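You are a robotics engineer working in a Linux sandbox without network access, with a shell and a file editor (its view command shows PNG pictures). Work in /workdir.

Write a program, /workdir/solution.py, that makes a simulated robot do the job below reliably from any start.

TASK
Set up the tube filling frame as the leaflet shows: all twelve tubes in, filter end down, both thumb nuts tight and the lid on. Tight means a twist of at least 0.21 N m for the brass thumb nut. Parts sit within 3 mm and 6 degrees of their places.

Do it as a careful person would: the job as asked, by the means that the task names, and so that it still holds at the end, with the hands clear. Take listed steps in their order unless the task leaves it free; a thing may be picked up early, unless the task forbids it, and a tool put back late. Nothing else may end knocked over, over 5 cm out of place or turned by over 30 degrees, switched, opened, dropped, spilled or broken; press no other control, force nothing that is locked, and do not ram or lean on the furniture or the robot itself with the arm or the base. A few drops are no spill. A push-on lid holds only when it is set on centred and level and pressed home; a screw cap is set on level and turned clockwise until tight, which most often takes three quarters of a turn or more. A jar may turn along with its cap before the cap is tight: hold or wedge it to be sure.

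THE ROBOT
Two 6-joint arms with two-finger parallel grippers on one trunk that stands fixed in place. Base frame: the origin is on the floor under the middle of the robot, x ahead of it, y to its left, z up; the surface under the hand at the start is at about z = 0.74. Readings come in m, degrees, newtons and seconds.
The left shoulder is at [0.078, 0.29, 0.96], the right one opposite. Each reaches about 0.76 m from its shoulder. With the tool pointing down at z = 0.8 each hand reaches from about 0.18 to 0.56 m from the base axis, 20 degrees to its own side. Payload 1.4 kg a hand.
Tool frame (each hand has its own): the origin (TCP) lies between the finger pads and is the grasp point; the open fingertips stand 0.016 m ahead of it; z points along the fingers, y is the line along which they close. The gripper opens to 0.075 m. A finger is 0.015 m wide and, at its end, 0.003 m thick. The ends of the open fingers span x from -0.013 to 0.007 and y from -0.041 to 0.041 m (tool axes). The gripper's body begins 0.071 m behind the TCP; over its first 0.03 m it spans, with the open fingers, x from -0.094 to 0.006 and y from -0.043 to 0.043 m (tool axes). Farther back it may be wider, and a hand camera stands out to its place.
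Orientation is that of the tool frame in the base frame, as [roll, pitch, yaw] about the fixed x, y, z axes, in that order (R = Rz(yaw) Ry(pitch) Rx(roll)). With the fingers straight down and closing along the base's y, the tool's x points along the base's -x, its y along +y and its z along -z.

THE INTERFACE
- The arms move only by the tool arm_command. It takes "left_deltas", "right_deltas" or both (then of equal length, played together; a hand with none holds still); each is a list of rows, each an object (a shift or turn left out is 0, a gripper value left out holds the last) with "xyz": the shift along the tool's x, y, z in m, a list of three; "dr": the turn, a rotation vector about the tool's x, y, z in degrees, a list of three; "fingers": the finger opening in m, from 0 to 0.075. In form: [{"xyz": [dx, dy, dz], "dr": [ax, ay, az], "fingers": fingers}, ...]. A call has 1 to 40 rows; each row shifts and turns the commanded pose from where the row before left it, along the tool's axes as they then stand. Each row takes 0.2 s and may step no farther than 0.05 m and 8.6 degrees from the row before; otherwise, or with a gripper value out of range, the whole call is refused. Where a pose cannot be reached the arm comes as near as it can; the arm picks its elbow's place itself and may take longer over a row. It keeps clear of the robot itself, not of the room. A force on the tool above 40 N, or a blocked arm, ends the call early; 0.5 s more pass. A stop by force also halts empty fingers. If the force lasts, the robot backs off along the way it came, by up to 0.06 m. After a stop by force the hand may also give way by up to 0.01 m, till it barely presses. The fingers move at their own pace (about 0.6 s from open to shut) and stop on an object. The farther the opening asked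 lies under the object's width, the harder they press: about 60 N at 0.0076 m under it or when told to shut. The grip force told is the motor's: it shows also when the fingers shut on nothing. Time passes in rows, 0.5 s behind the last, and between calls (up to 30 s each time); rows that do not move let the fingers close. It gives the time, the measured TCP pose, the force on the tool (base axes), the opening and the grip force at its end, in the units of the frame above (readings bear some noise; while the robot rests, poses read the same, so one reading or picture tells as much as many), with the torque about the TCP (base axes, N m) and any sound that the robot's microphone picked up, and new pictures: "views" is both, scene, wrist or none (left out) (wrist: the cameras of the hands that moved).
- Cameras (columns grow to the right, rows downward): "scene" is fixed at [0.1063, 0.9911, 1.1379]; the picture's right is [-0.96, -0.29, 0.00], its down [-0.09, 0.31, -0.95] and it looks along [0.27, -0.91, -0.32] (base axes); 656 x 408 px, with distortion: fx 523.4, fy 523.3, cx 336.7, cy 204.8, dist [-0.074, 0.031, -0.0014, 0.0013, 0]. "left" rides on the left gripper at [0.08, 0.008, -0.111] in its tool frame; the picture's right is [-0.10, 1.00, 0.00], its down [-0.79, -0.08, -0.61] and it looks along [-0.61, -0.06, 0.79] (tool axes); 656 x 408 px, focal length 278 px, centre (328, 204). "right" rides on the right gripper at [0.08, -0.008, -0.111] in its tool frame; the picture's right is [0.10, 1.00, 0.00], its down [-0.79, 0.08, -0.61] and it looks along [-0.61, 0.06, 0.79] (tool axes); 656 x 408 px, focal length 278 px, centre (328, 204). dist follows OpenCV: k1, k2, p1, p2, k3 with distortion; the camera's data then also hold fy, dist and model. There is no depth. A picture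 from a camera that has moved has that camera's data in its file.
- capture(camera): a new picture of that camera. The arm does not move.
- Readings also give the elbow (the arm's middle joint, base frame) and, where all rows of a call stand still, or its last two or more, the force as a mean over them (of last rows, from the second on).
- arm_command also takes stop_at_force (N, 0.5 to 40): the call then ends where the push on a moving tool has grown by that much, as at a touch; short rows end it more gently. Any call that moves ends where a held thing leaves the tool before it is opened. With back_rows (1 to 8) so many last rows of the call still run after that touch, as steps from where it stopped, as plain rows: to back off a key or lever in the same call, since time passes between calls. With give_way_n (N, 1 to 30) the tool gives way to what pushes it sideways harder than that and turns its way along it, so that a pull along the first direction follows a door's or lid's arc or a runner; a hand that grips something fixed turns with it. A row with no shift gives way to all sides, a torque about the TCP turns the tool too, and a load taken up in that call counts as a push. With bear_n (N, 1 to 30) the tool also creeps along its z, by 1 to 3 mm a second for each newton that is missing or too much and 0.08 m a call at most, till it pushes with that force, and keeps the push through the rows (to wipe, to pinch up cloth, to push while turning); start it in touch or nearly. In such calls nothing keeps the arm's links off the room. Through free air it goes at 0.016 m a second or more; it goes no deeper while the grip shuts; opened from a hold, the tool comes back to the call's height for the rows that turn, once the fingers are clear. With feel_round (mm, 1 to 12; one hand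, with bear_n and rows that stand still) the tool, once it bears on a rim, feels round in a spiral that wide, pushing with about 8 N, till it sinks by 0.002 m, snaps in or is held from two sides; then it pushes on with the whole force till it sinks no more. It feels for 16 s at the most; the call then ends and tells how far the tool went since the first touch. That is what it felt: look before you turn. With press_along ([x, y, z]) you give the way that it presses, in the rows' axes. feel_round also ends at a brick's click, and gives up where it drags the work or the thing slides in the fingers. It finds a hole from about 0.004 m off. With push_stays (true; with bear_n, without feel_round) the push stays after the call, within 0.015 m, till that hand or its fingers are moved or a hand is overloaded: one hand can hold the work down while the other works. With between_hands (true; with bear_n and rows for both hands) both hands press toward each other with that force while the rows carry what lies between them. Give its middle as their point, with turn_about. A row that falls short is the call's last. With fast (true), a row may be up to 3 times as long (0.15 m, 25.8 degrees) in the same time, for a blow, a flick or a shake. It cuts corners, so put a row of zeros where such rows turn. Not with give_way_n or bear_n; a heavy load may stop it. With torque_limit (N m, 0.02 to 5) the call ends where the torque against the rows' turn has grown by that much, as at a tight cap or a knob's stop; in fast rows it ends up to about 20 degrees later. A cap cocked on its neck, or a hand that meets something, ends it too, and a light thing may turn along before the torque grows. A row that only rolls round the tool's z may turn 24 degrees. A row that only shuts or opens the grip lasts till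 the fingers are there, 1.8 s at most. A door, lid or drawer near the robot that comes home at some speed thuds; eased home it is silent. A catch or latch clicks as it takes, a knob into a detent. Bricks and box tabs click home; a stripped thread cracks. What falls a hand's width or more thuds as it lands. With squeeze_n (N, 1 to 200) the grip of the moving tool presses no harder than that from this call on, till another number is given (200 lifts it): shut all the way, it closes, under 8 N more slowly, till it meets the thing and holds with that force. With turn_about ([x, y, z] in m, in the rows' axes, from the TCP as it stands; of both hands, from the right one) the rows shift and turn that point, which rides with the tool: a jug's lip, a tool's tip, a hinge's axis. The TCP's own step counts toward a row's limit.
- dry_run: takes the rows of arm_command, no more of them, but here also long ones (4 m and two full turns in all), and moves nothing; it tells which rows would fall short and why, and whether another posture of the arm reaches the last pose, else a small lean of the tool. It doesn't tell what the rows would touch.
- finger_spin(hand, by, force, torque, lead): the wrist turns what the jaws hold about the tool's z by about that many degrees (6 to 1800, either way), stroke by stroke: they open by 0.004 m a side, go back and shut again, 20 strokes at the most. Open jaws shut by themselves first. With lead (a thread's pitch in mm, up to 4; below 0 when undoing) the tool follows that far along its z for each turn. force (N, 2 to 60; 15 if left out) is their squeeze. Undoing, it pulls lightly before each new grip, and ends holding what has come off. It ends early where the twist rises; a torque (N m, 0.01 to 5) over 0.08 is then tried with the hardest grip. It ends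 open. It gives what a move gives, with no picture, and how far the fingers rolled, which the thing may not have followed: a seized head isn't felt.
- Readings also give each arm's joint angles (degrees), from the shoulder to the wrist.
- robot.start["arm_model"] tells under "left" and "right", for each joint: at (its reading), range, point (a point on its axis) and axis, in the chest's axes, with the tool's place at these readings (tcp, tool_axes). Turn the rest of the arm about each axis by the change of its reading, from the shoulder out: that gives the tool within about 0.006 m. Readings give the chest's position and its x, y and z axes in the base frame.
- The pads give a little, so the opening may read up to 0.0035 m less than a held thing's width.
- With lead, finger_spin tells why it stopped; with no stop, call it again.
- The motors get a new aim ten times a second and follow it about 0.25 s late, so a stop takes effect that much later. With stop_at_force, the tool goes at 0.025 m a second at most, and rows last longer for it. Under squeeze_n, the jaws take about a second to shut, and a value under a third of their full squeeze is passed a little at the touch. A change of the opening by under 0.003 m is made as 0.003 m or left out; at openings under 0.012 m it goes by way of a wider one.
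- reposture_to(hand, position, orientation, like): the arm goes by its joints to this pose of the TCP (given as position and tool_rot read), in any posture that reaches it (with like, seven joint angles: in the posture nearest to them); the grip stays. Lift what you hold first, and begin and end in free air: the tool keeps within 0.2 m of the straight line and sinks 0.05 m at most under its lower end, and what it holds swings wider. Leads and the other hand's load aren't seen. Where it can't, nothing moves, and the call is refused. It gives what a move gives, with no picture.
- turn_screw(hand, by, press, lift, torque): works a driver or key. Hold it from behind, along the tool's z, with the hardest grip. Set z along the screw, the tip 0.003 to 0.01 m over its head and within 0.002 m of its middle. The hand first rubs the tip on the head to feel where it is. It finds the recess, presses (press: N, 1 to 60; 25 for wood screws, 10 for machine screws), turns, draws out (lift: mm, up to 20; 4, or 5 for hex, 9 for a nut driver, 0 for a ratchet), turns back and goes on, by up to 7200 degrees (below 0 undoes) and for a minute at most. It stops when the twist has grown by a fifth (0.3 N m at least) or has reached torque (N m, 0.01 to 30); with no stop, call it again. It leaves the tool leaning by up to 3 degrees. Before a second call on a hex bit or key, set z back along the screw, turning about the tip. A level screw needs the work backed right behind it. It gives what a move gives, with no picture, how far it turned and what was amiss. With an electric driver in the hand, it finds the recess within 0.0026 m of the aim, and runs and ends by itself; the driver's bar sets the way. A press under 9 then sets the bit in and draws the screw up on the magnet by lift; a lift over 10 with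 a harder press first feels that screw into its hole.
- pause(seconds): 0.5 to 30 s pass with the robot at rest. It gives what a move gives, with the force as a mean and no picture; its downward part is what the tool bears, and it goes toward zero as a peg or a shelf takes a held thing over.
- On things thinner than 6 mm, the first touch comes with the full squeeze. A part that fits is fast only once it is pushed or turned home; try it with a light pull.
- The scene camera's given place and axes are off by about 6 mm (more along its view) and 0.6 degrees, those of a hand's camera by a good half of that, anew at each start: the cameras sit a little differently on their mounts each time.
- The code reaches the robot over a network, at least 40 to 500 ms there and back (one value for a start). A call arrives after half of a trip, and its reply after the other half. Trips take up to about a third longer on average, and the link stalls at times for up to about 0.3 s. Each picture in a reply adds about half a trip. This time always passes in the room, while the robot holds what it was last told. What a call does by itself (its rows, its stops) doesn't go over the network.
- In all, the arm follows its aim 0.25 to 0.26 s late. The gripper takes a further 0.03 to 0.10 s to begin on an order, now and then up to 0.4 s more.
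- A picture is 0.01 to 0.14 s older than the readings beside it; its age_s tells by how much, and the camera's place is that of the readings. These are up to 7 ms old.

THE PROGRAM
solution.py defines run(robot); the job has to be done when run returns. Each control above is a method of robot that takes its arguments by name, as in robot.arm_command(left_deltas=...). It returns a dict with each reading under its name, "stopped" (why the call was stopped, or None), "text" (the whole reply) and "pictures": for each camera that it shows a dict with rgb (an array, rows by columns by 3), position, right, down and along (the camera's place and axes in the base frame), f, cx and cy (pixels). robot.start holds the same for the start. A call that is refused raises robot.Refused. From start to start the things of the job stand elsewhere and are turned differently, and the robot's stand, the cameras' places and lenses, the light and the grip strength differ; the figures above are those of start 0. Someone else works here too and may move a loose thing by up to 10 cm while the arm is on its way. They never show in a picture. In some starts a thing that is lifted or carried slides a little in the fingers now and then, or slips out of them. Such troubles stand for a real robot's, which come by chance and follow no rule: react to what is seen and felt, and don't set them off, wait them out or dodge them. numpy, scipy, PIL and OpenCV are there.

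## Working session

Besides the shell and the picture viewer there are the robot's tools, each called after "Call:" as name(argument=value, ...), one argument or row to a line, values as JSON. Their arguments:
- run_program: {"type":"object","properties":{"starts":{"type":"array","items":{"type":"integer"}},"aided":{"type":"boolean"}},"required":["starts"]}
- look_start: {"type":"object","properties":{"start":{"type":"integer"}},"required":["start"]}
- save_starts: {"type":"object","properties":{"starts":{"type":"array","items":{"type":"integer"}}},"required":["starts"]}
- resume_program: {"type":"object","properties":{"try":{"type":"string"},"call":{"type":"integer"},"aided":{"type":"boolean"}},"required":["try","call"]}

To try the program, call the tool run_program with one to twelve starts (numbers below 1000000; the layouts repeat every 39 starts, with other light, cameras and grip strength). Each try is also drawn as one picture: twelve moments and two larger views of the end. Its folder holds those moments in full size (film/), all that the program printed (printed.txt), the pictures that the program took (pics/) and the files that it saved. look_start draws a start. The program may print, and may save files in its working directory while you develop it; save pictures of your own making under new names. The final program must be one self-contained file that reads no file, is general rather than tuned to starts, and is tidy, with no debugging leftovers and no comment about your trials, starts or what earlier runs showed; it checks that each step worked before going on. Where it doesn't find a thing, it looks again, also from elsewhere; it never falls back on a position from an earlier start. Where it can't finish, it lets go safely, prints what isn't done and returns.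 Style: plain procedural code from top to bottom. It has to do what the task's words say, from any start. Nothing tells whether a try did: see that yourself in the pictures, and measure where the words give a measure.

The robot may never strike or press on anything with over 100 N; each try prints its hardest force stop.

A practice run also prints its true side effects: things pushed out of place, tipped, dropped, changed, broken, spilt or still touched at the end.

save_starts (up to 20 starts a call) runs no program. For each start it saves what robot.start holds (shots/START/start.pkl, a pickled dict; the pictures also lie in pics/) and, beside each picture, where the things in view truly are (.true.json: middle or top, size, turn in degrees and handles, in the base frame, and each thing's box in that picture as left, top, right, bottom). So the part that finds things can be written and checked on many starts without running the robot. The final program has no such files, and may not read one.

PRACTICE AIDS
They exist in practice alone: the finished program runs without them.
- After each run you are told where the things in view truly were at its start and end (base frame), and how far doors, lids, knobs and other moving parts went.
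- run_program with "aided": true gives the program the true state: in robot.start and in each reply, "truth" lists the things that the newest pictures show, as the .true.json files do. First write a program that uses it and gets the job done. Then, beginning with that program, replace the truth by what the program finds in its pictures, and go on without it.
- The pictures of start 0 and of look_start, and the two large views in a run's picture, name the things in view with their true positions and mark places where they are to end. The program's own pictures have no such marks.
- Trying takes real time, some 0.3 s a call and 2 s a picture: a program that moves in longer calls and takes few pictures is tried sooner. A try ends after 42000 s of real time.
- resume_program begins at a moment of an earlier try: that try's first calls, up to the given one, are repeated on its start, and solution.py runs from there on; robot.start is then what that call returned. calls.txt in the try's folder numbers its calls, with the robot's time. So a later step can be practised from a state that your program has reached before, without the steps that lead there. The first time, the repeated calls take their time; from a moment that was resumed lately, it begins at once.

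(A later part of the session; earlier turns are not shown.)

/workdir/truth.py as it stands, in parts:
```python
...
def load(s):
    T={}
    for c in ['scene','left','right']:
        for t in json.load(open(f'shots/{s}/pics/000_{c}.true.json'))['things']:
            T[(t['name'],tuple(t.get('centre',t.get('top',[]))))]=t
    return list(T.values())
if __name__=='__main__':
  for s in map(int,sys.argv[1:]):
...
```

```bash
cd /workdir; ls -R runs/004_start0; cut -c1-260 runs/004_start0/printed.txt | head -140; head -5 runs/004_start0/calls.txt
```

```text
runs/004_start0:
calls.txt
film
film.png
pics
printed.txt
solution.py

runs/004_start0/film:
00_0s.png
01_5s.png
02_11s.png
03_11s.png
04_17s.png
05_22s.png
06_28s.png
07_33s.png
08_39s.png
09_39s.png
10_46s.png
11_48s.png

runs/004_start0/pics:
000_left.json
000_left.png
000_right.json
000_right.png
000_scene.json
000_scene.png
064_left.json
064_left.png
066_left.json
066_left.png
/workdir/runs/004_start0 ['.link', 'solution.py', 'printed.txt', 'pics'] True 3.13.15 (main, Aug  5 2026, 12:25:43) [GCC 15.3.0] 2
['Refused', 'start']
0.0 [0.3018, 0.1431, 0.9964] [-179.5, 0.1, 179.4] [-0.4, 0.6, -0.2] [-0.01, 0.0, -0.03] [28.6, 11.6, 0.0, 88.0, 80.0, 89.6, 28.0] None
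0.8 [0.3018, 0.143, 0.9964] [-179.4, 0.1, 179.3] [0.1, 0.4, 0.2] [0.0, 0.0, -0.03] [28.6, 11.6, 0.0, 88.0, 80.0, 89.6, 28.0] None
1.6 [0.3018, 0.143, 0.9964] [-179.4, 0.1, 179.3] [0.2, -0.3, 0.1] [0.01, 0.02, 0.06] [28.6, 11.6, 0.0, 88.0, 80.0, 89.6, 28.0] None
2.4 [0.3018, 0.143, 0.9964] [-179.4, 0.1, 179.3] [0.5, 0.6, -1.0] [0.03, 0.0, -0.04] [28.6, 11.6, 0.0, 88.0, 80.0, 89.6, 28.0] None
time_s: 2.4
left_position: [0.3018, 0.143, 0.9964]
left_tool_rot: [-179.4, 0.1, 179.3]
left_contact_force: [0.5, 0.6, -1.0]
left_mean force: [-0.47, -0.02, -0.03]
left_torque: [0.03, 0.0, -0.04]
left_opening: 0.0751
left_finger_force: 0.1
left_joint angles: [28.6, 11.6, 0.0, 88.0, 80.0, 89.6, 28.0]
left_elbow: [0.124, 0.265, 1.2189]
right_position: [0.3188, -0.1002, 0.9635]
right_tool_rot: [179.3, 0.1, -179.6]
right_contact_force: [-0.3, -0.3, -0.6]
right_mean force: [-0.15, -0.01, -0.09]
right_torque: [-0.02, 0.01, -0.03]
right_opening: 0.0751
right_finger_force: 0.1
right_joint angles: [33.2, 19.6, 0.0, 85.2, 74.7, 89.5, 32.9]
right_elbow: [0.1511, -0.2402, 1.2088]
left joints allow a turn about the tool's z of: [150.0, -90.0]
chest position: [-0.0, 0.0001, 0.9599]
chest axes: [[1.0, 0.0, 0.0], [0.0, 1.0, 0.0], [0.0, 0.0, 1.0]]
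3.8 [0.3968, 0.1403, 0.9953] [-179.1, 1.0, -179.9] [-5.0, 2.2, -2.3] [-0.03, -0.05, 0.05] [22.6, 32.3, 0.0, 59.3, 87.2, 89.6, 22.6] None
4.6 [0.3951, 0.1416, 0.9956] [-179.3, 0.5, 179.9] [-5.1, 2.5, -2.5] [-0.01, -0.05, 0.06] [22.5, 32.3, 0.0, 59.2, 87.7, 89.6, 22.4] None
5.4 [0.3951, 0.1416, 0.9956] [-179.3, 0.5, 179.9] [-5.6, 1.8, -2.3] [0.01, -0.04, 0.08] [22.5, 32.3, 0.0, 59.2, 87.7, 89.6, 22.4] None
6.2 [0.3951, 0.1415, 0.9956] [-179.3, 0.6, 179.9] [-5.2, 1.6, -2.9] [0.0, 0.0, 0.11] [22.5, 32.3, 0.0, 59.2, 87.7, 89.6, 22.4] None
7.1 [0.3935, 0.1419, 0.9945] [-179.5, 0.2, 179.8] [4.6, -2.7, 2.5] [0.02, 0.0, 0.05] [22.6, 32.3, 0.0, 59.7, 87.6, 89.6, 22.4] None
7.9 [0.3917, 0.1421, 0.9944] [-179.6, 0.1, 179.8] [6.5, -3.0, 2.3] [0.01, 0.04, 0.09] [22.7, 31.9, 0.0, 60.3, 87.6, 89.6, 22.4] None
8.7 [0.3898, 0.1419, 0.9943] [-179.6, -0.1, 179.7] [6.2, -4.3, 2.4] [0.02, 0.01, 0.0] [22.8, 31.6, 0.0, 60.8, 87.5, 89.6, 22.4] None
9.4 [0.3896, 0.1419, 0.9949] [-179.6, 0.0, 179.6] [5.8, -2.9, 1.8] [-0.01, 0.01, 0.02] [22.8, 31.5, 0.0, 60.8, 87.5, 89.6, 22.4] None
10.2 [0.388, 0.1429, 0.9944] [-179.6, -0.1, 179.7] [6.4, -2.1, 1.6] [0.03, 0.02, 0.03] [22.8, 31.1, 0.0, 61.5, 87.3, 89.6, 22.4] None
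11.0 [0.3878, 0.1429, 0.9943] [-179.6, -0.1, 179.7] [6.1, -1.7, 2.7] [0.01, 0.01, 0.03] [22.8, 31.0, 0.0, 61.7, 87.2, 89.6, 22.4] None
11.8 [0.3857, 0.1432, 0.994] [-179.6, -0.2, 179.6] [6.3, -2.4, 2.9] [0.02, 0.02, 0.03] [22.9, 30.6, 0.0, 62.5, 86.9, 89.6, 22.5] None

12.6 [0.3868, 0.1431, 0.9942] [-179.6, 0.0, 179.6] [-2.1, 0.9, -2.0] [0.04, 0.04, 0.04] [22.8, 30.6, 0.0, 62.4, 86.9, 89.6, 22.5] None
13.4 [0.3868, 0.1428, 0.9943] [-179.6, 0.0, 179.6] [-1.9, 1.4, -2.0] [0.03, 0.05, -0.03] [22.9, 30.6, 0.0, 62.3, 86.9, 89.6, 22.5] None
14.2 [0.3885, 0.1424, 0.9959] [-179.4, 0.5, 179.6] [-4.8, 2.3, -2.9] [0.0, -0.04, 0.0] [22.8, 30.7, 0.0, 61.7, 86.9, 89.6, 22.4] None
15.0 [0.3904, 0.1414, 0.9965] [-179.3, 0.7, 179.6] [-6.6, 1.7, -2.8] [-0.04, -0.02, 0.04] [22.8, 31.0, 0.0, 61.1, 87.0, 89.6, 22.4] None
15.8 [0.3909, 0.1415, 0.996] [-179.3, 0.6, 179.7] [-6.3, 1.9, -2.5] [-0.04, -0.01, 0.06] [22.8, 31.2, 0.0, 60.9, 87.0, 89.6, 22.4] None
16.6 [0.3926, 0.1414, 0.9957] [-179.3, 0.7, 179.7] [-5.5, 1.2, -2.5] [0.01, -0.03, 0.04] [22.7, 31.5, 0.0, 60.6, 87.1, 89.6, 22.4] None
17.4 [0.3945, 0.1411, 0.9958] [-179.3, 0.8, 179.8] [-6.6, 2.4, -3.3] [0.01, -0.03, 0.03] [22.6, 32.0, 0.0, 59.6, 87.4, 89.6, 22.4] None
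18.2 [0.3957, 0.1416, 0.9955] [-179.3, 0.7, 179.9] [-5.3, 2.0, -2.5] [-0.02, 0.0, 0.07] [22.5, 32.2, 0.0, 59.4, 87.5, 89.6, 22.4] None

19.0 [0.3957, 0.1416, 0.9956] [-179.3, 0.7, 179.9] [-5.6, 1.3, -2.7] [-0.01, -0.04, 0.07] [22.5, 32.3, 0.0, 59.3, 87.5, 89.6, 22.4] None
19.8 [0.3951, 0.1434, 0.9947] [-179.4, 0.5, 179.9] [3.4, -1.2, 2.0] [-0.02, 0.01, 0.04] [22.3, 32.2, 0.0, 59.7, 87.4, 89.6, 22.2] None
20.6 [0.3947, 0.1443, 0.9938] [-179.5, 0.2, 179.8] [4.0, -1.2, 2.6] [0.0, 0.02, 0.03] [22.2, 32.2, 0.0, 60.0, 87.4, 89.6, 22.1] None
21.4 [0.3951, 0.1449, 0.9939] [-179.5, 0.2, 179.8] [-2.5, -0.3, -2.6] [-0.01, 0.01, 0.06] [22.1, 32.2, 0.0, 59.9, 87.5, 89.6, 22.0] None
22.2 [0.3952, 0.1461, 0.9942] [-179.5, 0.3, 179.8] [5.3, -2.3, 1.5] [-0.01, -0.02, 0.06] [22.0, 32.1, 0.0, 59.9, 87.5, 89.6, 21.8] None
23.0 [0.3947, 0.1469, 0.9939] [-179.5, 0.1, 179.9] [6.4, -2.8, 1.6] [0.02, 0.02, 0.06] [21.9, 32.0, 0.0, 60.2, 87.5, 89.6, 21.7] None
23.8 [0.3952, 0.1485, 0.9939] [-179.5, 0.1, 179.9] [1.8, -0.9, -0.1] [-0.02, 0.01, 0.05] [21.6, 32.0, 0.0, 60.2, 87.5, 89.6, 21.5] None
24.6 [0.3949, 0.1496, 0.9945] [-179.5, 0.2, 179.9] [5.2, -2.5, 2.0] [-0.03, 0.02, 0.08] [21.5, 31.8, 0.0, 60.4, 87.5, 89.6, 21.4] None

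25.4 [0.3946, 0.1494, 0.9943] [-179.5, 0.1, 179.8] [-1.2, -1.0, -0.9] [-0.03, -0.05, 0.05] [21.5, 31.8, 0.0, 60.4, 87.5, 89.6, 21.4] None
26.2 [0.3943, 0.1486, 0.9943] [-179.5, 0.2, 179.7] [-1.4, 1.5, -2.7] [0.0, 0.01, 0.05] [21.7, 31.8, 0.0, 60.4, 87.5, 89.6, 21.4] None
27.0 [0.3944, 0.1477, 0.9948] [-179.5, 0.3, 179.6] [-2.7, 0.9, -1.6] [0.01, -0.02, 0.02] [21.8, 31.9, 0.0, 60.2, 87.5, 89.6, 21.4] None
27.8 [0.3945, 0.1475, 0.995] [-179.5, 0.3, 179.6] [-2.9, 0.8, -2.0] [0.03, 0.02, 0.03] [21.8, 31.9, 0.0, 60.2, 87.5, 89.6, 21.4] None
28.6 [0.3942, 0.1461, 0.9948] [-179.5, 0.3, 179.4] [-2.3, 0.9, -1.6] [0.02, 0.02, 0.05] [22.1, 31.9, 0.0, 60.2, 87.4, 89.6, 21.4] None
29.4 [0.3948, 0.1449, 0.9958] [-179.4, 0.6, 179.3] [-6.0, 2.8, -2.6] [0.01, -0.02, -0.01] [22.2, 31.9, 0.0, 59.8, 87.5, 89.6, 21.5] None
30.1 [0.396, 0.1434, 0.9953] [-179.3, 0.7, 179.1] [-5.7, 2.4, -3.3] [0.0, -0.04, -0.03] [22.3, 32.3, 0.0, 59.4, 87.5, 89.6, 21.5] None
30.9 [0.3958, 0.1431, 0.9959] [-179.3, 0.7, 179.1] [-5.8, 2.5, -2.8] [0.0, -0.01, -0.03] [22.4, 32.3, 0.0, 59.3, 87.6, 89.6, 21.5] None

31.8 [0.3956, 0.1426, 0.9953] [-179.3, 0.7, 179.0] [-6.3, 2.3, -3.7] [0.0, 0.01, -0.02] [22.5, 32.3, 0.0, 59.2, 87.6, 89.6, 21.5] None
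32.5 [0.3948, 0.1428, 0.9942] [-179.4, 0.4, 179.0] [1.8, -0.6, 1.8] [0.03, 0.02, -0.02] [22.5, 32.3, 0.0, 59.7, 87.5, 89.6, 21.5] None
33.3 [0.3943, 0.1428, 0.993] [-179.5, 0.2, 179.0] [1.7, -0.2, 2.5] [-0.01, 0.05, -0.02] [22.5, 32.3, 0.0, 60.0, 87.3, 89.6, 21.5] None
34.1 [0.3947, 0.143, 0.9919] [-179.5, 0.2, 179.0] [1.6, -0.3, 1.5] [0.02, 0.01, -0.05] [22.4, 32.3, 0.0, 60.2, 87.1, 89.6, 21.5] None
34.9 [0.3943, 0.1429, 0.9911] [-179.5, 0.1, 179.0] [3.4, -1.9, 1.3] [0.02, 0.02, -0.01] [22.5, 32.3, 0.0, 60.4, 87.0, 89.6, 21.5] None
35.7 [0.3947, 0.1432, 0.9894] [-179.5, 0.1, 179.1] [2.0, -0.3, 1.6] [0.0, 0.02, -0.04] [22.4, 32.3, 0.0, 60.8, 86.6, 89.6, 21.5] None
36.5 [0.3941, 0.1431, 0.9873] [-179.6, -0.1, 179.0] [5.4, -2.0, 1.7] [0.0, 0.01, -0.06] [22.5, 32.3, 0.0, 61.3, 86.3, 89.6, 21.5] None
37.3 [0.3941, 0.1429, 0.986] [-179.6, -0.1, 179.0] [5.6, -2.0, 2.0] [-0.02, 0.03, -0.04] [22.5, 32.2, 0.0, 61.7, 86.0, 89.6, 21.5] None

38.1 [0.3945, 0.1437, 0.986] [-179.6, -0.1, 179.1] [1.6, -1.0, -0.3] [0.0, 0.02, -0.06] [22.4, 32.2, 0.0, 61.7, 86.0, 89.6, 21.5] None
38.9 [0.3945, 0.1429, 0.9868] [-179.6, 0.0, 179.0] [0.7, 0.0, -0.8] [0.01, -0.04, -0.05] [22.5, 32.2, 0.0, 61.6, 86.0, 89.6, 21.5] None
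39.7 [0.3954, 0.1422, 0.9879] [-179.5, 0.3, 179.0] [-1.2, 1.2, -1.6] [0.01, 0.0, -0.02] [22.5, 32.2, 0.0, 61.2, 86.1, 89.6, 21.5] None
40.5 [0.3955, 0.1421, 0.99] [-179.4, 0.5, 179.0] [-1.7, 0.6, -2.5] [0.0, -0.03, -0.03] [22.5, 32.2, 0.0, 60.7, 86.4, 89.6, 21.5] None
41.3 [0.3953, 0.1425, 0.9911] [-179.4, 0.5, 179.0] [-2.5, 1.8, -2.2] [-0.01, -0.03, 0.0] [22.5, 32.2, 0.0, 60.4, 86.7, 89.6, 21.5] None
42.1 [0.3958, 0.1423, 0.9932] [-179.3, 0.6, 179.0] [-4.6, 2.6, -2.2] [-0.01, -0.03, -0.03] [22.5, 32.3, 0.0, 59.9, 87.0, 89.6, 21.5] None
42.9 [0.3954, 0.1425, 0.994] [-179.4, 0.6, 179.0] [-4.4, 2.6, -2.8] [-0.01, -0.04, -0.01] [22.5, 32.3, 0.0, 59.7, 87.2, 89.6, 21.5] None
43.7 [0.3951, 0.1425, 0.9945] [-179.4, 0.5, 179.0] [-4.3, 1.9, -2.2] [0.02, -0.04, -0.04] [22.5, 32.3, 0.0, 59.6, 87.4, 89.6, 21.5] None

real 23.707064151763916
46.3 [0.3953, 0.1425, 0.9946] [-179.4, 0.6, 179.0] [-3.9, 1.1, -1.7] [-0.05, -0.01, -0.02] [22.5, 32.3, 0.0, 59.6, 87.4, 89.6, 21.5] None
time_s: 46.3
left_position: [0.3953, 0.1425, 0.9946]
left_tool_rot: [-179.4, 0.6, 179.0]
left_contact_force: [-3.9, 1.1, -1.7]
left_mean force: [-3.43, 1.65, -2.28]
left_torque: [-0.05, -0.01, -0.02]
left_opening: 0.0751
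left_finger_force: 0.1
left_joint angles: [22.5, 32.3, 0.0, 59.6, 87.4, 89.6, 21.5]
left_elbow: [0.209, 0.2379, 1.183]
right_position: [0.3188, -0.1002, 0.9635]
right_tool_rot: [179.3, 0.1, -179.6]
right_contact_force: [-0.8, 0.2, -0.8]
right_mean force: [-0.06, 0.16, -0.19]
right_torque: [-0.01, 0.0, 0.01]
right_opening: 0.0751
right_finger_force: 0.0
right_joint angles: [33.2, 19.7, 0.0, 85.2, 74.7, 89.5, 32.9]
right_elbow: [0.1511, -0.2402, 1.2088]
chest position: [-0.0, 0.0001, 0.9599]
chest axes: [[1.0, 0.0, 0.0], [0.0, 1.0, 0.0], [0.0, 0.0, 1.0]]
dict_keys(['stopped', 'text', 'taken', 'truth', 'pictures']) taken
real 1.7572815418243408
{'stopped': None, 'text': 'left hand would fall short: row 1 (row 1: joint 4 at its end (1 is at the shoulder); short by 0.305 m and 0.0 degrees; no clear posture reaches the last pose from here)', 'left hand would fall short': 'row 1 (row 1: joint 4 at its en
time_s: 47.7
left_position: [0.3947, 0.1427, 0.994]
left_tool_rot: [-179.4, 0.4, 179.0]
left_contact_force: [4.8, -1.1, 2.0]
left_mean force: [1.1, -0.05, 0.15]
left_torque: [-0.02, -0.02, 0.0]
left_opening: 0.0
left_finger_force: 41.2
left_joint angles: [22.5, 32.2, 0.0, 59.8, 87.3, 89.6, 21.5]
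left_elbow: [0.2078, 0.238, 1.183]
right_position: [0.3188, -0.1002, 0.9635]
right_tool_rot: [179.3, 0.1, -179.6]
right_contact_force: [-0.3, 0.4, 0.1]
right_mean force: [0.0, -0.07, 0.19]
right_torque: [-0.03, -0.01, -0.01]
right_opening: 0.0751
right_finger_force: 0.1
right_joint angles: [33.2, 19.7, 0.0, 85.2, 74.7, 89.5, 32.9]
right_elbow: [0.1511, -0.2402, 1.2088]
left joints allow a turn about the tool's z of: [140.0, -100.0]
chest position: [-0.0, 0.0001, 0.9599]
chest axes: [[1.0, 0.0, 0.0], [0.0, 1.0, 0.0], [0.0, 0.0, 1.0]]
[{'name': 'filling frame base', 'centre': [0.391, -0.006, 0.816], 'size': [0.27, 0.08, 0.151], 'yaw': -179.0, 'tilt': 0, 'foot_top_z': [0.74, 0.891]}, {'name': 'red rubber pad', 'centre': [0.568, 0.364, 0.744], 'size': [0.256, 0.056, 0.008], 'yaw': -100.0, 'ti
1 0.8 s arm_command
2 1.6 s arm_command
3 2.4 s arm_command
4 3.8 s arm_command
5 4.6 s arm_command
```

```bash
cd /workdir; df -h . | tail -1; mkdir -p dev
cat > dev/kin.py <<'E'
import numpy as np
from scipy.spatial.transform import Rotation as Ro
SIDE={'left':1,'right':-1}
def rx(a): c,s=np.cos(a),np.sin(a); return np.array([[1,0,0],[0,c,-s],[0,s,c]])
def ry(a): c,s=np.cos(a),np.sin(a); return np.array([[c,0,s],[0,1,0],[-s,0,c]])
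def rz(a): c,s=np.cos(a),np.sin(a); return np.array([[c,-s,0],[s,c,0],[0,0,1]])
def T(R=np.eye(3),p=(0,0,0)):
    M=np.eye(4);M[:3,:3]=R;M[:3,3]=p;return M
def inv(M): return T(M[:3,:3].T,-M[:3,:3].T@M[:3,3])
def rv(R): return Ro.from_matrix(R[:3,:3]).as_rotvec()
def ex(v): return Ro.from_rotvec(v).as_matrix()
rad=np.radians;deg=np.degrees
LO=rad([-140,-88,14,-88,-88,-118]);HI=rad([140,118,175,88,88,118])
def joints(h,a):
    s=SIDE[h];return rad([-s*a[0],a[1],a[3],a[4],-s*(a[5]-90),-s*a[6]])
def frames(h,q):
    F=[T(rz(q[0]),(0.06,0.3*SIDE[h],0.96))]
    for M in (T(ry(q[1]),(0.02,0,0)),T(ry(q[2]),(0,0,0.264)),T(ry(q[3]),(-0.06,0,0.245)),T(rx(q[4]),(0,0,0.074)),T(rz(q[5])),T(p=(0.044,0,0.1663))):
        F.append(F[-1]@M)
    return F
def fk(h,q): return frames(h,q)[-1]
def ik(h,M):
    R=M[:3,:3];w=M[:3,3]-R@[0.044,0,0.1663]-[0.06,0.3*SIDE[h],0.96]
    a=np.arctan2(w[1],w[0]);Q=rz(-a)@R
    b=-np.arcsin(Q[1,2]);phi=np.arctan2(Q[0,2],Q[2,2])%(2*np.pi);c=np.arctan2(Q[1,0],Q[1,1])
    r=np.hypot(w[0],w[1])-0.02-0.074*np.sin(phi);z=w[2]-0.074*np.cos(phi)
    l1,l2=0.264,np.hypot(0.06,0.245);k=(r*r+z*z-l1*l1-l2*l2)/(2*l1*l2)
    if abs(k)>1: return None
    e=np.arccos(k);q2=np.arctan2(r,z)-np.arctan2(l2*np.sin(e),l1+l2*k);q4=e+np.arctan2(0.06,0.245)
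    return np.array([a,q2,q4,phi-q2-q4,b,c])
def ok(h,M,m=2):
    q=ik(h,M);return q is not None and (q>LO+rad(m)).all() and (q<HI-rad(m)).all()
def pose(r,h): return T(Ro.from_euler('xyz',r[h+'_tool_rot'],degrees=True).as_matrix(),r[h+'_position'])
def campose(p): return T(np.array([p['right'],p['down'],p['along']]).T,p['position'])
def down(yaw,tilt=0,side=0): return rz(rad(yaw))@ry(rad(180-tilt))@rx(rad(side))
CAM={h:T(np.array([[-0.0975*s,0.9952,0],[-0.787,-0.0771*s,-0.612],[-0.609,-0.0597*s,0.791]]).T,(0.0803,0.008*s,-0.1111)) for h,s in SIDE.items()}
for h in CAM: CAM[h][:3,:3]=Ro.from_matrix(CAM[h][:3,:3]).as_matrix()
E
cat > dev/rob.py <<'E'
from kin import *
import pickle,cv2
class Rob:
    def __init__(s,robot):
        s.r=robot;s.last=robot.start;s.cmd={h:pose(robot.start,h) for h in SIDE};s.log=[];s.n=0
    def rec(s,r,**k):
        e={a:b for a,b in r.items() if a not in('pictures','arm_model')};e.update(k);e['cmd']={h:s.cmd[h].copy() for h in SIDE};e['pics']={}
        for c,p in r.get('pictures',{}).items():
            f=f'p{s.n:03d}_{c}.png';cv2.imwrite(f,p['rgb'][...,::-1]);e['pics'][c]=dict({a:b for a,b in p.items() if a!='rgb'},file=f);s.n+=1
        s.log.append(e);pickle.dump(s.log,open('log.pkl','wb'))
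        if 'left_position' in r: s.last=r
        if r['stopped']: print('stopped',r['stopped'])
        return r
    def rows(s,h,path):
        out=[];A=s.cmd[h]
        for B in path:
            D=inv(A)@B;out.append({'xyz':D[:3,3].tolist(),'dr':deg(rv(D)).tolist()});A=B
        s.cmd[h]=A;return out
    def jpath(s,h,M,v=0.04):
        a,b=ik(h,s.cmd[h]),ik(h,M)
        n=1
        while 1:
            P=[fk(h,a+(b-a)*i/n) for i in range(n+1)]
            if all(np.linalg.norm(B[:3,3]-A[:3,3])<v and np.linalg.norm(rv(inv(A)@B))<rad(8) for A,B in zip(P,P[1:])): return P[1:]
            n+=1
    def lpath(s,h,M,v=0.04):
        A=s.cmd[h];d=M[:3,3]-A[:3,3];w=rv(inv(A)@M);n=int(max(np.linalg.norm(d)/v,np.linalg.norm(w)/rad(8)))+1
        return [T(A[:3,:3]@ex(w*i/n),A[:3,3]+d*i/n) for i in range(1,n+1)]
    def go(s,h,M,v=0.04,lin=False,fingers=None,still=1,tag='',**k):
        rows=s.rows(h,(s.lpath if lin else s.jpath)(h,M,v))+[{'xyz':[0,0,0]}]*still
        if fingers is not None: rows[0]=dict(rows[0],fingers=fingers)
        while len(rows)>40:
            s.r.arm_command(**{h+'_deltas':rows[:40]});rows=rows[40:]
        return s.rec(s.r.arm_command(**{h+'_deltas':rows},**k),hand=h,tag=tag)
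    def grip(s,h,f,n=3,tag='',**k):
        return s.rec(s.r.arm_command(**{h+'_deltas':[{'fingers':f}]+[{'xyz':[0,0,0]}]*n},**k),hand=h,tag=tag)
    def show(s,h,t=''):
        r=s.last;D=inv(s.cmd[h])@pose(r,h)
        print(t,r['time_s'],r[h+'_position'],'err mm',np.round(1e3*(pose(r,h)-s.cmd[h])[:3,3],1),'deg',np.round(deg(rv(D)),1),'F',r[h+'_contact_force'],'q',r[h+'_joint angles'],r[h+'_opening'],r[h+'_finger_force'])
def viewpose(h,target,dist,yaw,tilt,side=0,pix=(328,130)):
    R=down(yaw,tilt,side);C=T(R)@CAM[h];d=np.array([(pix[0]-328)/277.6,(pix[1]-204)/277.6,1]);d/=np.linalg.norm(d)
    return T(R,np.array(target)-dist*C[:3,:3]@d-C[:3,3])
E
cat > solution.py <<'E'
import sys;sys.path.insert(0,'/workdir/dev')
from rob import *
def run(robot):
    R=Rob(robot);rng=np.random.default_rng(0)
    for h in SIDE:
        for f in (0.075,0.05,0.025,0.0,0.075): R.grip(h,f,views='wrist',tag='fingers')
    def tour(h,targets,n):
        for t in targets:
            k=0
            while k<n:
                M=viewpose(h,t,rng.uniform(0.25,0.4),rng.uniform(-100,100),rng.uniform(-25,30),rng.uniform(-20,20))
                if not ok(h,M,5) or M[2,3]<0.94 or M[0,3]>0.56 or M[0,3]<0.25 or M[1,3]*SIDE[h]<-0.08: continue
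                if min(P[2,3] for P in R.jpath(h,M))<0.93: continue
                R.go(h,M,views='wrist',tag='cal');R.show(h);k+=1
    R.go('right',T(down(-30),(0.3,-0.45,1.0)))
    tour('left',[(0.447,0.34,0.77),(0.391,-0.006,0.76),(0.31,0.27,0.8)],12)
    R.go('left',T(down(30),(0.3,0.45,1.0)))
    tour('right',[(0.391,-0.006,0.76),(0.45,-0.2,0.75),(0.6,-0.15,0.75)],10)
    for e in R.log[-25::4]: print([(t['name'],t['centre'],t['size'],t['yaw']) for t in e['truth'] if 'cork' not in t['name']])
E
cd dev; python3 -c "
from kin import *
import pickle
for s in (0,4,9):
  d=pickle.load(open(f'../shots/{s}/start.pkl','rb'))
  for h in SIDE:
    q=joints(h,d['arm_model'][h]['at']);print(np.abs(fk(h,q)-pose(d,h)).max(),deg(ik(h,pose(d,h))-q).round(2), deg(rv(inv(pose(d,h)@CAM[h])@campose(d['pictures'][h]))).round(2))
"
```

```text
/dev/vda        252G  1.5G   80G   2% /
0.0007694725122264316 [-0.02  0.05 -0.07  0.05 -0.04 -0.06] [-0.07 -0.13 -0.03]
0.0008517284604467384 [-0.04 -0.01  0.01  0.   -0.05 -0.09] [-0.06 -0.16 -0.04]
0.000887106614385437 [-0.04  0.01 -0.01  0.01 -0.02  0.01] [-0.04  0.02 -0.02]
0.00048761957112910745 [ 0.02  0.02 -0.02  0.02  0.03 -0.  ] [-0.01  0.02  0.06]
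0.0007547989573215494 [-0.02  0.03 -0.    0.01 -0.03 -0.02] [ 0.   -0.02 -0.01]
0.0007206690397993862 [-0.01  0.04 -0.05  0.04 -0.02  0.03] [-0.02  0.02 -0.01]
```

Call:
run_program(
  starts=[0],
  aided=true,
)

```text
start 0: the program ran to its end; ended at 213 s after 78 calls; force stops 0; side effects: none; picture: runs/005_start0/film.png
truly, at the start (base frame, m): filling frame base middle [0.391, -0.006, 0.816], turned -179.0 degrees; red rubber pad middle [0.568, 0.364, 0.744], turned -100.0 degrees; white tube block middle [0.447, 0.34, 0.755], turned -98.0 degrees; cork-tipped tube middle [0.317, 0.347, 0.796], turned -81.0 degrees; cork-tipped tube middle [0.322, 0.315, 0.796], turned -81.0 degrees; cork-tipped tube middle [0.326, 0.284, 0.796], turned -81.0 degrees; cork-tipped tube middle [0.331, 0.252, 0.796], turned -81.0 degrees; cork-tipped tube middle [0.336, 0.221, 0.796], turned -81.0 degrees; cork-tipped tube middle [0.341, 0.189, 0.796], turned -81.0 degrees; cork-tipped tube middle [0.281, 0.342, 0.796], turned -81.0 degrees; cork-tipped tube middle [0.286, 0.31, 0.796], turned -81.0 degrees; cork-tipped tube middle [0.291, 0.278, 0.796], turned -81.0 degrees; cork-tipped tube middle [0.296, 0.247, 0.796], turned -81.0 degrees; cork-tipped tube middle [0.301, 0.215, 0.796], turned -81.0 degrees; cork-tipped tube middle [0.306, 0.183, 0.796], turned -81.0 degrees; black sleeve middle [0.399, 0.164, 0.775], turned 71.0 degrees
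truly, at the end (base frame, m): filling frame base middle [0.391, -0.006, 0.816], turned -179.0 degrees; red rubber pad middle [0.568, 0.364, 0.744], turned -100.0 degrees; white tube block middle [0.447, 0.34, 0.755], turned -98.0 degrees; cork-tipped tube middle [0.317, 0.347, 0.796], turned -81.0 degrees; cork-tipped tube middle [0.322, 0.315, 0.796], turned -81.0 degrees; cork-tipped tube middle [0.326, 0.284, 0.796], turned -81.0 degrees; cork-tipped tube middle [0.331, 0.252, 0.796], turned -81.0 degrees; cork-tipped tube middle [0.336, 0.221, 0.796], turned -81.0 degrees; cork-tipped tube middle [0.341, 0.189, 0.796], turned -81.0 degrees; cork-tipped tube middle [0.281, 0.342, 0.796], turned -81.0 degrees; cork-tipped tube middle [0.286, 0.31, 0.796], turned -81.0 degrees; cork-tipped tube middle [0.291, 0.278, 0.796], turned -81.0 degrees; cork-tipped tube middle [0.296, 0.247, 0.796], turned -81.0 degrees; cork-tipped tube middle [0.301, 0.215, 0.796], turned -81.0 degrees; cork-tipped tube middle [0.306, 0.183, 0.796], turned -81.0 degrees; black sleeve middle [0.399, 0.164, 0.775], turned 71.0 degrees
1568, 0.973] err mm [ 1.5  3.5 -1.3] deg [-0.6  0.   0.6] F [6.6, 1.5, 2.6] q [12.1, 34.0, 0.0, 63.0, 68.1, 83.0, 44.1] 0.0751 0.0
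 208.3 [0.4699, -0.0877, 0.9568] err mm [-4.   1.7 -2.7] deg [ 0.6  0.8 -1.1] F [5.5, 3.1, 1.4] q [25.5, 26.7, 0.0, 77.9, 57.2, 99.8, 81.6] 0.0751 0.0
 213.2 [0.5468, -0.1541, 0.9714] err mm [1.4 2.6 1.2] deg [ 0.4 -0.9  1. ] F [-7.4, -4.5, -2.9] q [27.2, 53.0, 0.0, 34.7, 81.6, 108.6, -71.2] 0.0751 0.0
[('filling frame base', [0.391, -0.006, 0.816], [0.27, 0.08, 0.151], -179.0), ('red rubber pad', [0.568, 0.364, 0.744], [0.256, 0.056, 0.008], -100.0), ('white tube block', [0.447, 0.34, 0.755], [0.256, 0.056, 0.03], -98.0), ('black sleeve', [0.399, 0.164, 0.775], [0.022, 0.022, 0.071], 71.0)]
[('filling frame base', [0.391, -0.006, 0.816], [0.27, 0.08, 0.151], -179.0), ('red rubber pad', [0.568, 0.364, 0.744], [0.256, 0.056, 0.008], -100.0), ('white tube block', [0.447, 0.34, 0.755], [0.256, 0.056, 0.03], -98.0), ('black sleeve', [0.399, 0.164, 0.775], [0.022, 0.022, 0.071], 71.0)]
[('filling frame base', [0.391, -0.006, 0.816], [0.27, 0.08, 0.151], -179.0), ('red rubber pad', [0.568, 0.364, 0.744], [0.256, 0.056, 0.008], -100.0), ('white tube block', [0.447, 0.34, 0.755], [0.256, 0.056, 0.03], -98.0), ('black sleeve', [0.399, 0.164, 0.775], [0.022, 0.022, 0.071], 71.0)]
[('filling frame base', [0.391, -0.006, 0.816], [0.27, 0.08, 0.151], -179.0), ('red rubber pad', [0.568, 0.364, 0.744], [0.256, 0.056, 0.008], -100.0), ('white tube block', [0.447, 0.34, 0.755], [0.256, 0.056, 0.03], -98.0), ('black sleeve', [0.399, 0.164, 0.775], [0.022, 0.022, 0.071], 71.0)]
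[('filling frame base', [0.391, -0.006, 0.816], [0.27, 0.08, 0.151], -179.0), ('red rubber pad', [0.568, 0.364, 0.744], [0.256, 0.056, 0.008], -100.0), ('white tube block', [0.447, 0.34, 0.755], [0.256, 0.056, 0.03], -98.0), ('black sleeve', [0.399, 0.164, 0.775], [0.022, 0.022, 0.071], 71.0)]
[('filling frame base', [0.391, -0.006, 0.816], [0.27, 0.08, 0.151], -179.0), ('red rubber pad', [0.568, 0.364, 0.744], [0.256, 0.056, 0.008], -100.0), ('white tube block', [0.447, 0.34, 0.755], [0.256, 0.056, 0.03], -98.0), ('black sleeve', [0.399, 0.164, 0.775], [0.022, 0.022, 0.071], 71.0)]
[('filling frame base', [0.391, -0.006, 0.816], [0.27, 0.08, 0.151], -179.0), ('red rubber pad', [0.568, 0.364, 0.744], [0.256, 0.056, 0.008], -100.0), ('white tube block', [0.447, 0.34, 0.755], [0.256, 0.056, 0.03], -98.0), ('black sleeve', [0.399, 0.164, 0.775], [0.022, 0.022, 0.071], 71.0)]
```

```bash
cd /workdir; cut -c1-150 runs/005_start0/printed.txt | head -66 | awk 'NR%4==0'; cat > dev/mont.py <<'E'
import cv2,sys,numpy as np
def mont(ims,cols,out,sc=1,labels=None):
    ims=[cv2.imread(i) if isinstance(i,str) else i for i in ims]
    ims=[cv2.resize(i,None,fx=sc,fy=sc,interpolation=cv2.INTER_CUBIC if sc>1 else cv2.INTER_AREA) if sc!=1 else i.copy() for i in ims]
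    if labels:
        for i,l in zip(ims,labels): cv2.putText(i,str(l),(4,16),0,0.55,(255,0,255),2)
    H=max(i.shape[0] for i in ims);W=max(i.shape[1] for i in ims)
    ims=[cv2.copyMakeBorder(i,0,H-i.shape[0],0,W-i.shape[1],0) for i in ims]
    while len(ims)%cols: ims.append(ims[0]*0)
    cv2.imwrite(out,np.vstack([np.hstack(ims[i:i+cols]) for i in range(0,len(ims),cols)]))
if __name__=='__main__':
    f=sys.argv[3:];mont(f,int(sys.argv[1]),'/workdir/v/m.png',float(sys.argv[2]),[x.split('/')[-1][:-4] for x in f])
E
cd runs/005_start0; python3 ../../dev/mont.py 3 0.85 p001_* p003_* p012_* p020_* p025_* p036_* p050_* p058_* p062_* p066_* p070_* p074_*
```

```text
 31.4 [0.428, 0.3459, 0.947] err mm [-0.7  2.6  0.1] deg [ 0.1 -0.5  1. ] F [-5.9, -2.6, -1.6] q [-18.6, 27.4, 0.0, 81.0, 73.3, 77.1, 58.9] 0.0751 0.0
 47.7 [0.3027, 0.2554, 0.9444] err mm [-2.3 -0.8 -1.4] deg [0.3 0.9 1.3] F [3.2, -2.1, 1.0] q [18.7, -13.6, 0.0, 125.0, 52.1, 111.9, 40.8] 0.0751 0.1
 61.4 [0.3883, 0.3011, 1.0139] err mm [-0.2 -1.7 -2. ] deg [-0.  -1.  -0.8] F [-4.1, 2.1, -2.1] q [18.8, 10.2, 0.0, 93.0, 72.8, 115.9, -59.2] 0.0751 0
 72.2 [0.2605, 0.0375, 0.9549] err mm [-0.9 -2.5  0.3] deg [ 0.8 -0.3 -1. ] F [-0.2, 1.0, -0.6] q [58.1, 8.6, 0.0, 100.8, 56.5, 106.7, 23.1] 0.0751 0.
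 84.2 [0.281, -0.0319, 0.9542] err mm [-1.3 -1.3  1.5] deg [0.9 0.3 0.7] F [-2.5, 5.6, -1.8] q [56.3, 25.7, 0.0, 77.6, 70.7, 103.9, 71.7] 0.0751 0.1
 93.6 [0.256, 0.0177, 0.9751] err mm [-2.5  0.9  1.3] deg [0.1 0.7 1.2] F [2.2, -3.9, 0.5] q [55.9, 12.6, 0.0, 90.7, 66.3, 102.0, 45.6] 0.0751 0.1
 103.5 [0.2593, 0.2267, 0.9458] err mm [ 0.5 -0.8  0.1] deg [0.8 0.2 1.1] F [-2.8, 2.0, -2.0] q [24.9, -6.1, 0.0, 117.7, 67.3, 105.1, 37.8] 0.0751 0.1
 116.4 [0.2626, 0.2593, 1.0052] err mm [-2.8 -0.5  0.1] deg [ 0.6 -0.5 -0.7] F [1.9, -0.9, 1.8] q [39.7, -16.2, 0.0, 118.6, 76.0, 112.3, -59.3] 0.0751
 132.1 [0.29, 0.2285, 0.9442] err mm [-1.7 -0.2  0.1] deg [0.  0.7 1.1] F [1.3, 0.0, 0.0] q [17.4, 7.6, 0.0, 105.4, 74.4, 100.2, 42.5] 0.0751 0.1
 145.0 [0.4124, -0.106, 0.9524] err mm [ 1.9 -0.4  0.7] deg [0.8 0.3 0.7] F [-1.4, -0.8, 0.1] q [28.7, 32.7, 0.0, 67.5, 77.1, 77.1, -57.9] 0.0751 0.0
 151.5 [0.2999, -0.0501, 0.957] err mm [-2.8 -2.4 -1.4] deg [0.9 0.6 0.3] F [3.6, 3.9, 1.4] q [44.8, 15.6, 0.0, 91.1, 63.2, 94.0, 26.5] 0.0751 0.0
 162.9 [0.421, -0.1831, 0.9783] err mm [-3.  -2.3 -0.1] deg [ 0.2 -0.6 -0.5] F [1.2, -1.1, 2.3] q [7.5, 15.2, 0.0, 90.1, 68.3, 81.1, 97.9] 0.0751 0.0
 176.9 [0.4025, -0.2588, 0.9587] err mm [ 0.2  1.8 -0.9] deg [ 0.2 -0.7  0.7] F [-4.7, -1.5, -1.2] q [12.4, 13.7, 0.0, 93.7, 64.1, 89.4, -52.1] 0.0751
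 186.8 [0.4438, -0.2418, 0.9512] err mm [-0.3 -0.4  0.5] deg [-0.1 -0.8 -1. ] F [-5.3, 1.4, -0.2] q [-6.8, 33.1, 0.0, 75.9, 77.3, 66.5, 65.4] 0.0751 0
 197.5 [0.5471, -0.2593, 0.9781] err mm [-2.1  2.5 -2.2] deg [-0.7 -0.4  0.7] F [7.9, 1.0, 2.3] q [7.1, 36.1, 0.0, 58.3, 69.9, 81.9, -86.8] 0.0751 0.2
 206.6 [0.4876, -0.1568, 0.973] err mm [ 1.5  3.5 -1.3] deg [-0.6  0.   0.6] F [6.6, 1.5, 2.6] q [12.1, 34.0, 0.0, 63.0, 68.1, 83.0, 44.1] 0.0751 0.0
```

View /workdir/v/m.png

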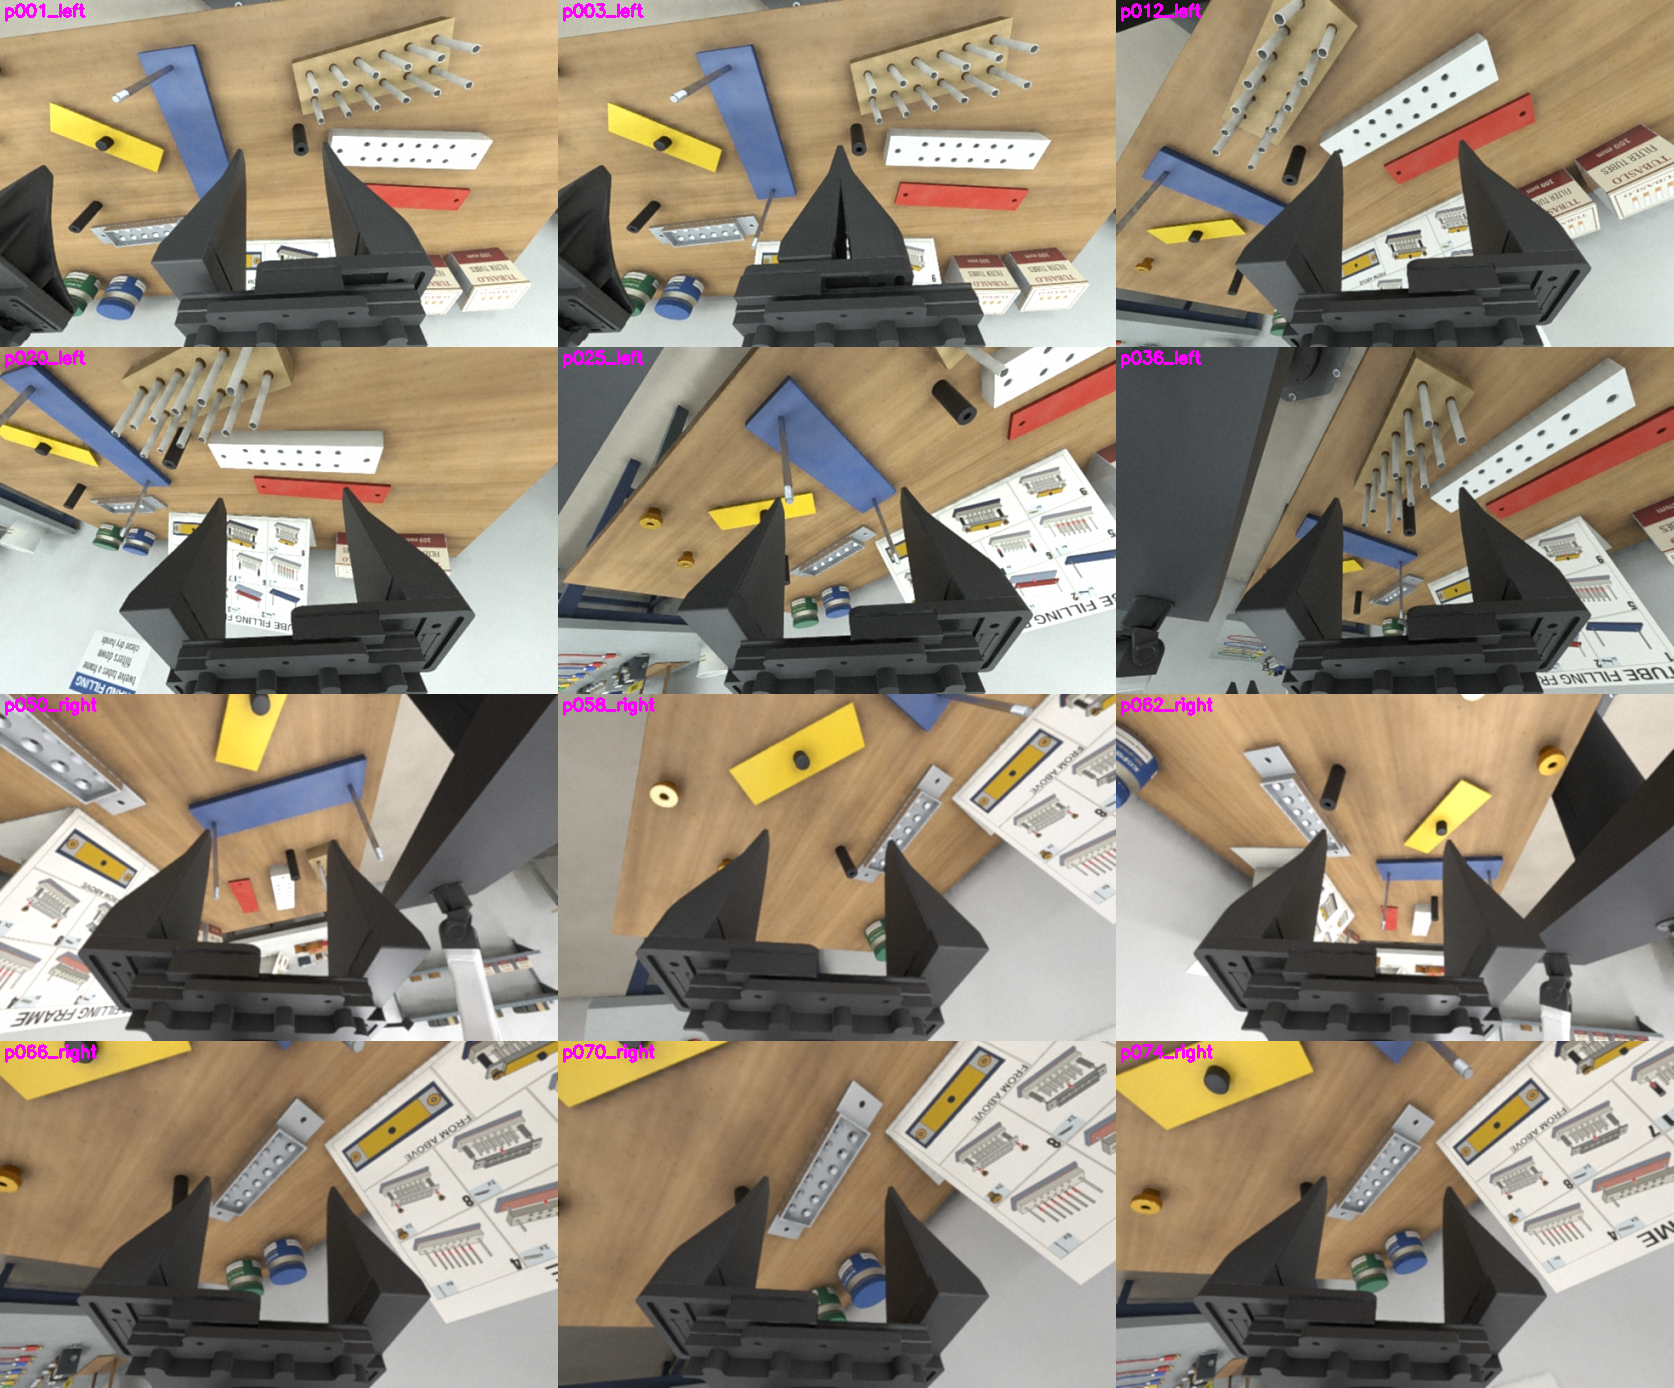

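```bash
cd /workdir; cat > dev/t1.py <<'E'
from rob import *
L=pickle.load(open('../runs/005_start0/log.pkl','rb'))
P={int(p['file'][1:4]):p for e in L for p in e['pics'].values()}
def g(n,u,v,z,off):
    p=P[n];u=(u-off[0]*557.6)/0.85;v=(v-off[1]*346.8)/0.85;C=campose(p);d=C[:3,:3]@[(u-328)/277.6,(v-204)/277.6,1];return (C[:3,3]+d*(z-C[2,3])/d[2]).round(3)
print('lid',g(58,801,760,0.76,(1,2)),g(74,1216,1080,.76,(2,3)))
print('nut',g(58,664,795,0.76,(1,2)),g(62,1551,760,.76,(2,2)),g(74,1146,1202,.76,(2,3)))
print('tray',g(58,936,778,0.745,(1,2)),g(66,300,1120,.745,(0,3)),g(66,222,1212,.745,(0,3)))
print('sleeve',g(58,842,850,0.74,(1,2)),g(62,1337,772,.74,(2,2)))
print('leaf',g(66,326,1138,0.74,(0,3)))
E
cd dev; python3 t1.py
```

```text
lid [ 0.366 -0.163  0.76 ] [ 0.369 -0.164  0.76 ]
nut [ 0.235 -0.276  0.76 ] [ 0.247 -0.261  0.76 ] [ 0.333 -0.367  0.76 ]
tray [ 0.576 -0.091  0.745] [ 0.588 -0.096  0.745] [ 0.599 -0.306  0.745]
sleeve [ 0.505 -0.274  0.74 ] [ 0.526 -0.273  0.74 ]
leaf [ 0.644 -0.093  0.74 ]
```

```bash
cd /workdir; cat > solution.py <<'E'
import sys;sys.path.insert(0,'/workdir/dev')
from rob import *
def run(robot):
    R=Rob(robot);rng=np.random.default_rng(1)
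    for h in SIDE: R.grip(h,0.0)
    def tour(h,t,n,dist,zmin,tag,tl=(-35,25)):
        k=0
        for _ in range(20000):
            M=viewpose(h,t,dist*rng.uniform(1,1.2),rng.uniform(-110,110),rng.uniform(*tl),rng.uniform(-20,20),pix=(328,110))
            if not ok(h,M,5) or M[2,3]<zmin or M[0,3]>0.6 or (M@CAM[h])[2,3]<max(zmin,0.88)+0.03: continue
            U=M.copy();U[2,3]=max(U[2,3],0.94)
            if not ok(h,U,3): continue
            R.go(h,U);R.go(h,M,lin=True,views='wrist',tag=tag);R.go(h,U,lin=True,still=0);k+=1
            if k==n: break
        print(tag,k)
    R.go('right',T(down(-30),(0.3,-0.45,1.0)))
    tour('left',(0.447,0.34,0.77),3,0.2,0.86,'block')
    tour('left',(0.55,0.3,0.75),2,0.2,0.83,'pad')
    tour('left',(0.31,0.25,0.82),3,0.18,0.875,'rack')
    tour('left',(0.399,0.164,0.8),2,0.18,0.87,'sleeve')
    R.go('left',T(down(30),(0.3,0.45,1.0)))
    tour('right',(0.28,-0.008,0.88),3,0.15,0.915,'post')
    tour('right',(0.367,-0.163,0.75),3,0.18,0.82,'lid')
    tour('right',(0.333,-0.367,0.75),4,0.14,0.79,'nut')
    tour('right',(0.59,-0.2,0.75),5,0.19,0.84,'tray')
    R.go('right',T(down(0),(0.4,-0.2,0.96)))
    R.go('right',T(down(20,45),(0.5,-0.06,0.97)),views='wrist',tag='leaf')
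    R.go('right',T(down(10,35),(0.6,-0.0,0.97)),views='wrist',tag='leaf')
    R.go('right',T(down(0),(0.4,-0.2,0.96)))
E
```

```text
(no output)
```

Call:
run_program(
  starts=[0],
)

```text
start 0: the program crashed; ended at 156 s after 81 calls; force stops 0; side effects: none; picture: runs/006_start0/film.png
truly, at the start (base frame, m): filling frame base middle [0.391, -0.006, 0.816], turned -179.0 degrees; red rubber pad middle [0.568, 0.364, 0.744], turned -100.0 degrees; white tube block middle [0.447, 0.34, 0.755], turned -98.0 degrees; cork-tipped tube middle [0.317, 0.347, 0.796], turned -81.0 degrees; cork-tipped tube middle [0.322, 0.315, 0.796], turned -81.0 degrees; cork-tipped tube middle [0.326, 0.284, 0.796], turned -81.0 degrees; cork-tipped tube middle [0.331, 0.252, 0.796], turned -81.0 degrees; cork-tipped tube middle [0.336, 0.221, 0.796], turned -81.0 degrees; cork-tipped tube middle [0.341, 0.189, 0.796], turned -81.0 degrees; cork-tipped tube middle [0.281, 0.342, 0.796], turned -81.0 degrees; cork-tipped tube middle [0.286, 0.31, 0.796], turned -81.0 degrees; cork-tipped tube middle [0.291, 0.278, 0.796], turned -81.0 degrees; cork-tipped tube middle [0.296, 0.247, 0.796], turned -81.0 degrees; cork-tipped tube middle [0.301, 0.215, 0.796], turned -81.0 degrees; cork-tipped tube middle [0.306, 0.183, 0.796], turned -81.0 degrees; black sleeve middle [0.399, 0.164, 0.775], turned 71.0 degrees
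truly, at the end (base frame, m): filling frame base middle [0.391, -0.006, 0.816], turned -179.0 degrees; red rubber pad middle [0.568, 0.364, 0.744], turned -100.0 degrees; white tube block middle [0.447, 0.34, 0.755], turned -98.0 degrees; cork-tipped tube middle [0.317, 0.347, 0.796], turned -81.0 degrees; cork-tipped tube middle [0.322, 0.315, 0.796], turned -81.0 degrees; cork-tipped tube middle [0.326, 0.284, 0.796], turned -81.0 degrees; cork-tipped tube middle [0.331, 0.252, 0.796], turned -81.0 degrees; cork-tipped tube middle [0.336, 0.221, 0.796], turned -81.0 degrees; cork-tipped tube middle [0.341, 0.189, 0.796], turned -81.0 degrees; cork-tipped tube middle [0.281, 0.342, 0.796], turned -81.0 degrees; cork-tipped tube middle [0.286, 0.31, 0.796], turned -81.0 degrees; cork-tipped tube middle [0.291, 0.278, 0.796], turned -81.0 degrees; cork-tipped tube middle [0.296, 0.247, 0.796], turned -81.0 degrees; cork-tipped tube middle [0.301, 0.215, 0.796], turned -81.0 degrees; cork-tipped tube middle [0.306, 0.183, 0.796], turned -81.0 degrees; black sleeve middle [0.399, 0.164, 0.775], turned 71.0 degrees
block 3
pad 2
rack 3
sleeve 2
post 3
lid 3
nut 4
tray 5
Traceback (most recent call last):
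  File "solution.py", line 28, in run
    R.go('right',T(down(10,35),(0.6,-0.0,0.97)),views='wrist',tag='leaf')
    ~~~~^^^^^^^^^^^^^^^^^^^^^^^^^^^^^^^^^^^^^^^^^^^^^^^^^^^^^^^^^^^^^^^^^
  File "/workdir/dev/rob.py", line 30, in go
    rows=s.rows(h,(s.lpath if lin else s.jpath)(h,M,v))+[{'xyz':[0,0,0]}]*still
                  ~~~~~~~~~~~~~~~~~~~~~~~~~~~~~^^^^^^^
  File "/workdir/dev/rob.py", line 23, in jpath
    P=[fk(h,a+(b-a)*i/n) for i in range(n+1)]
               ~^~
TypeError: unsupported operand type(s) for -: 'NoneType' and 'float'
```

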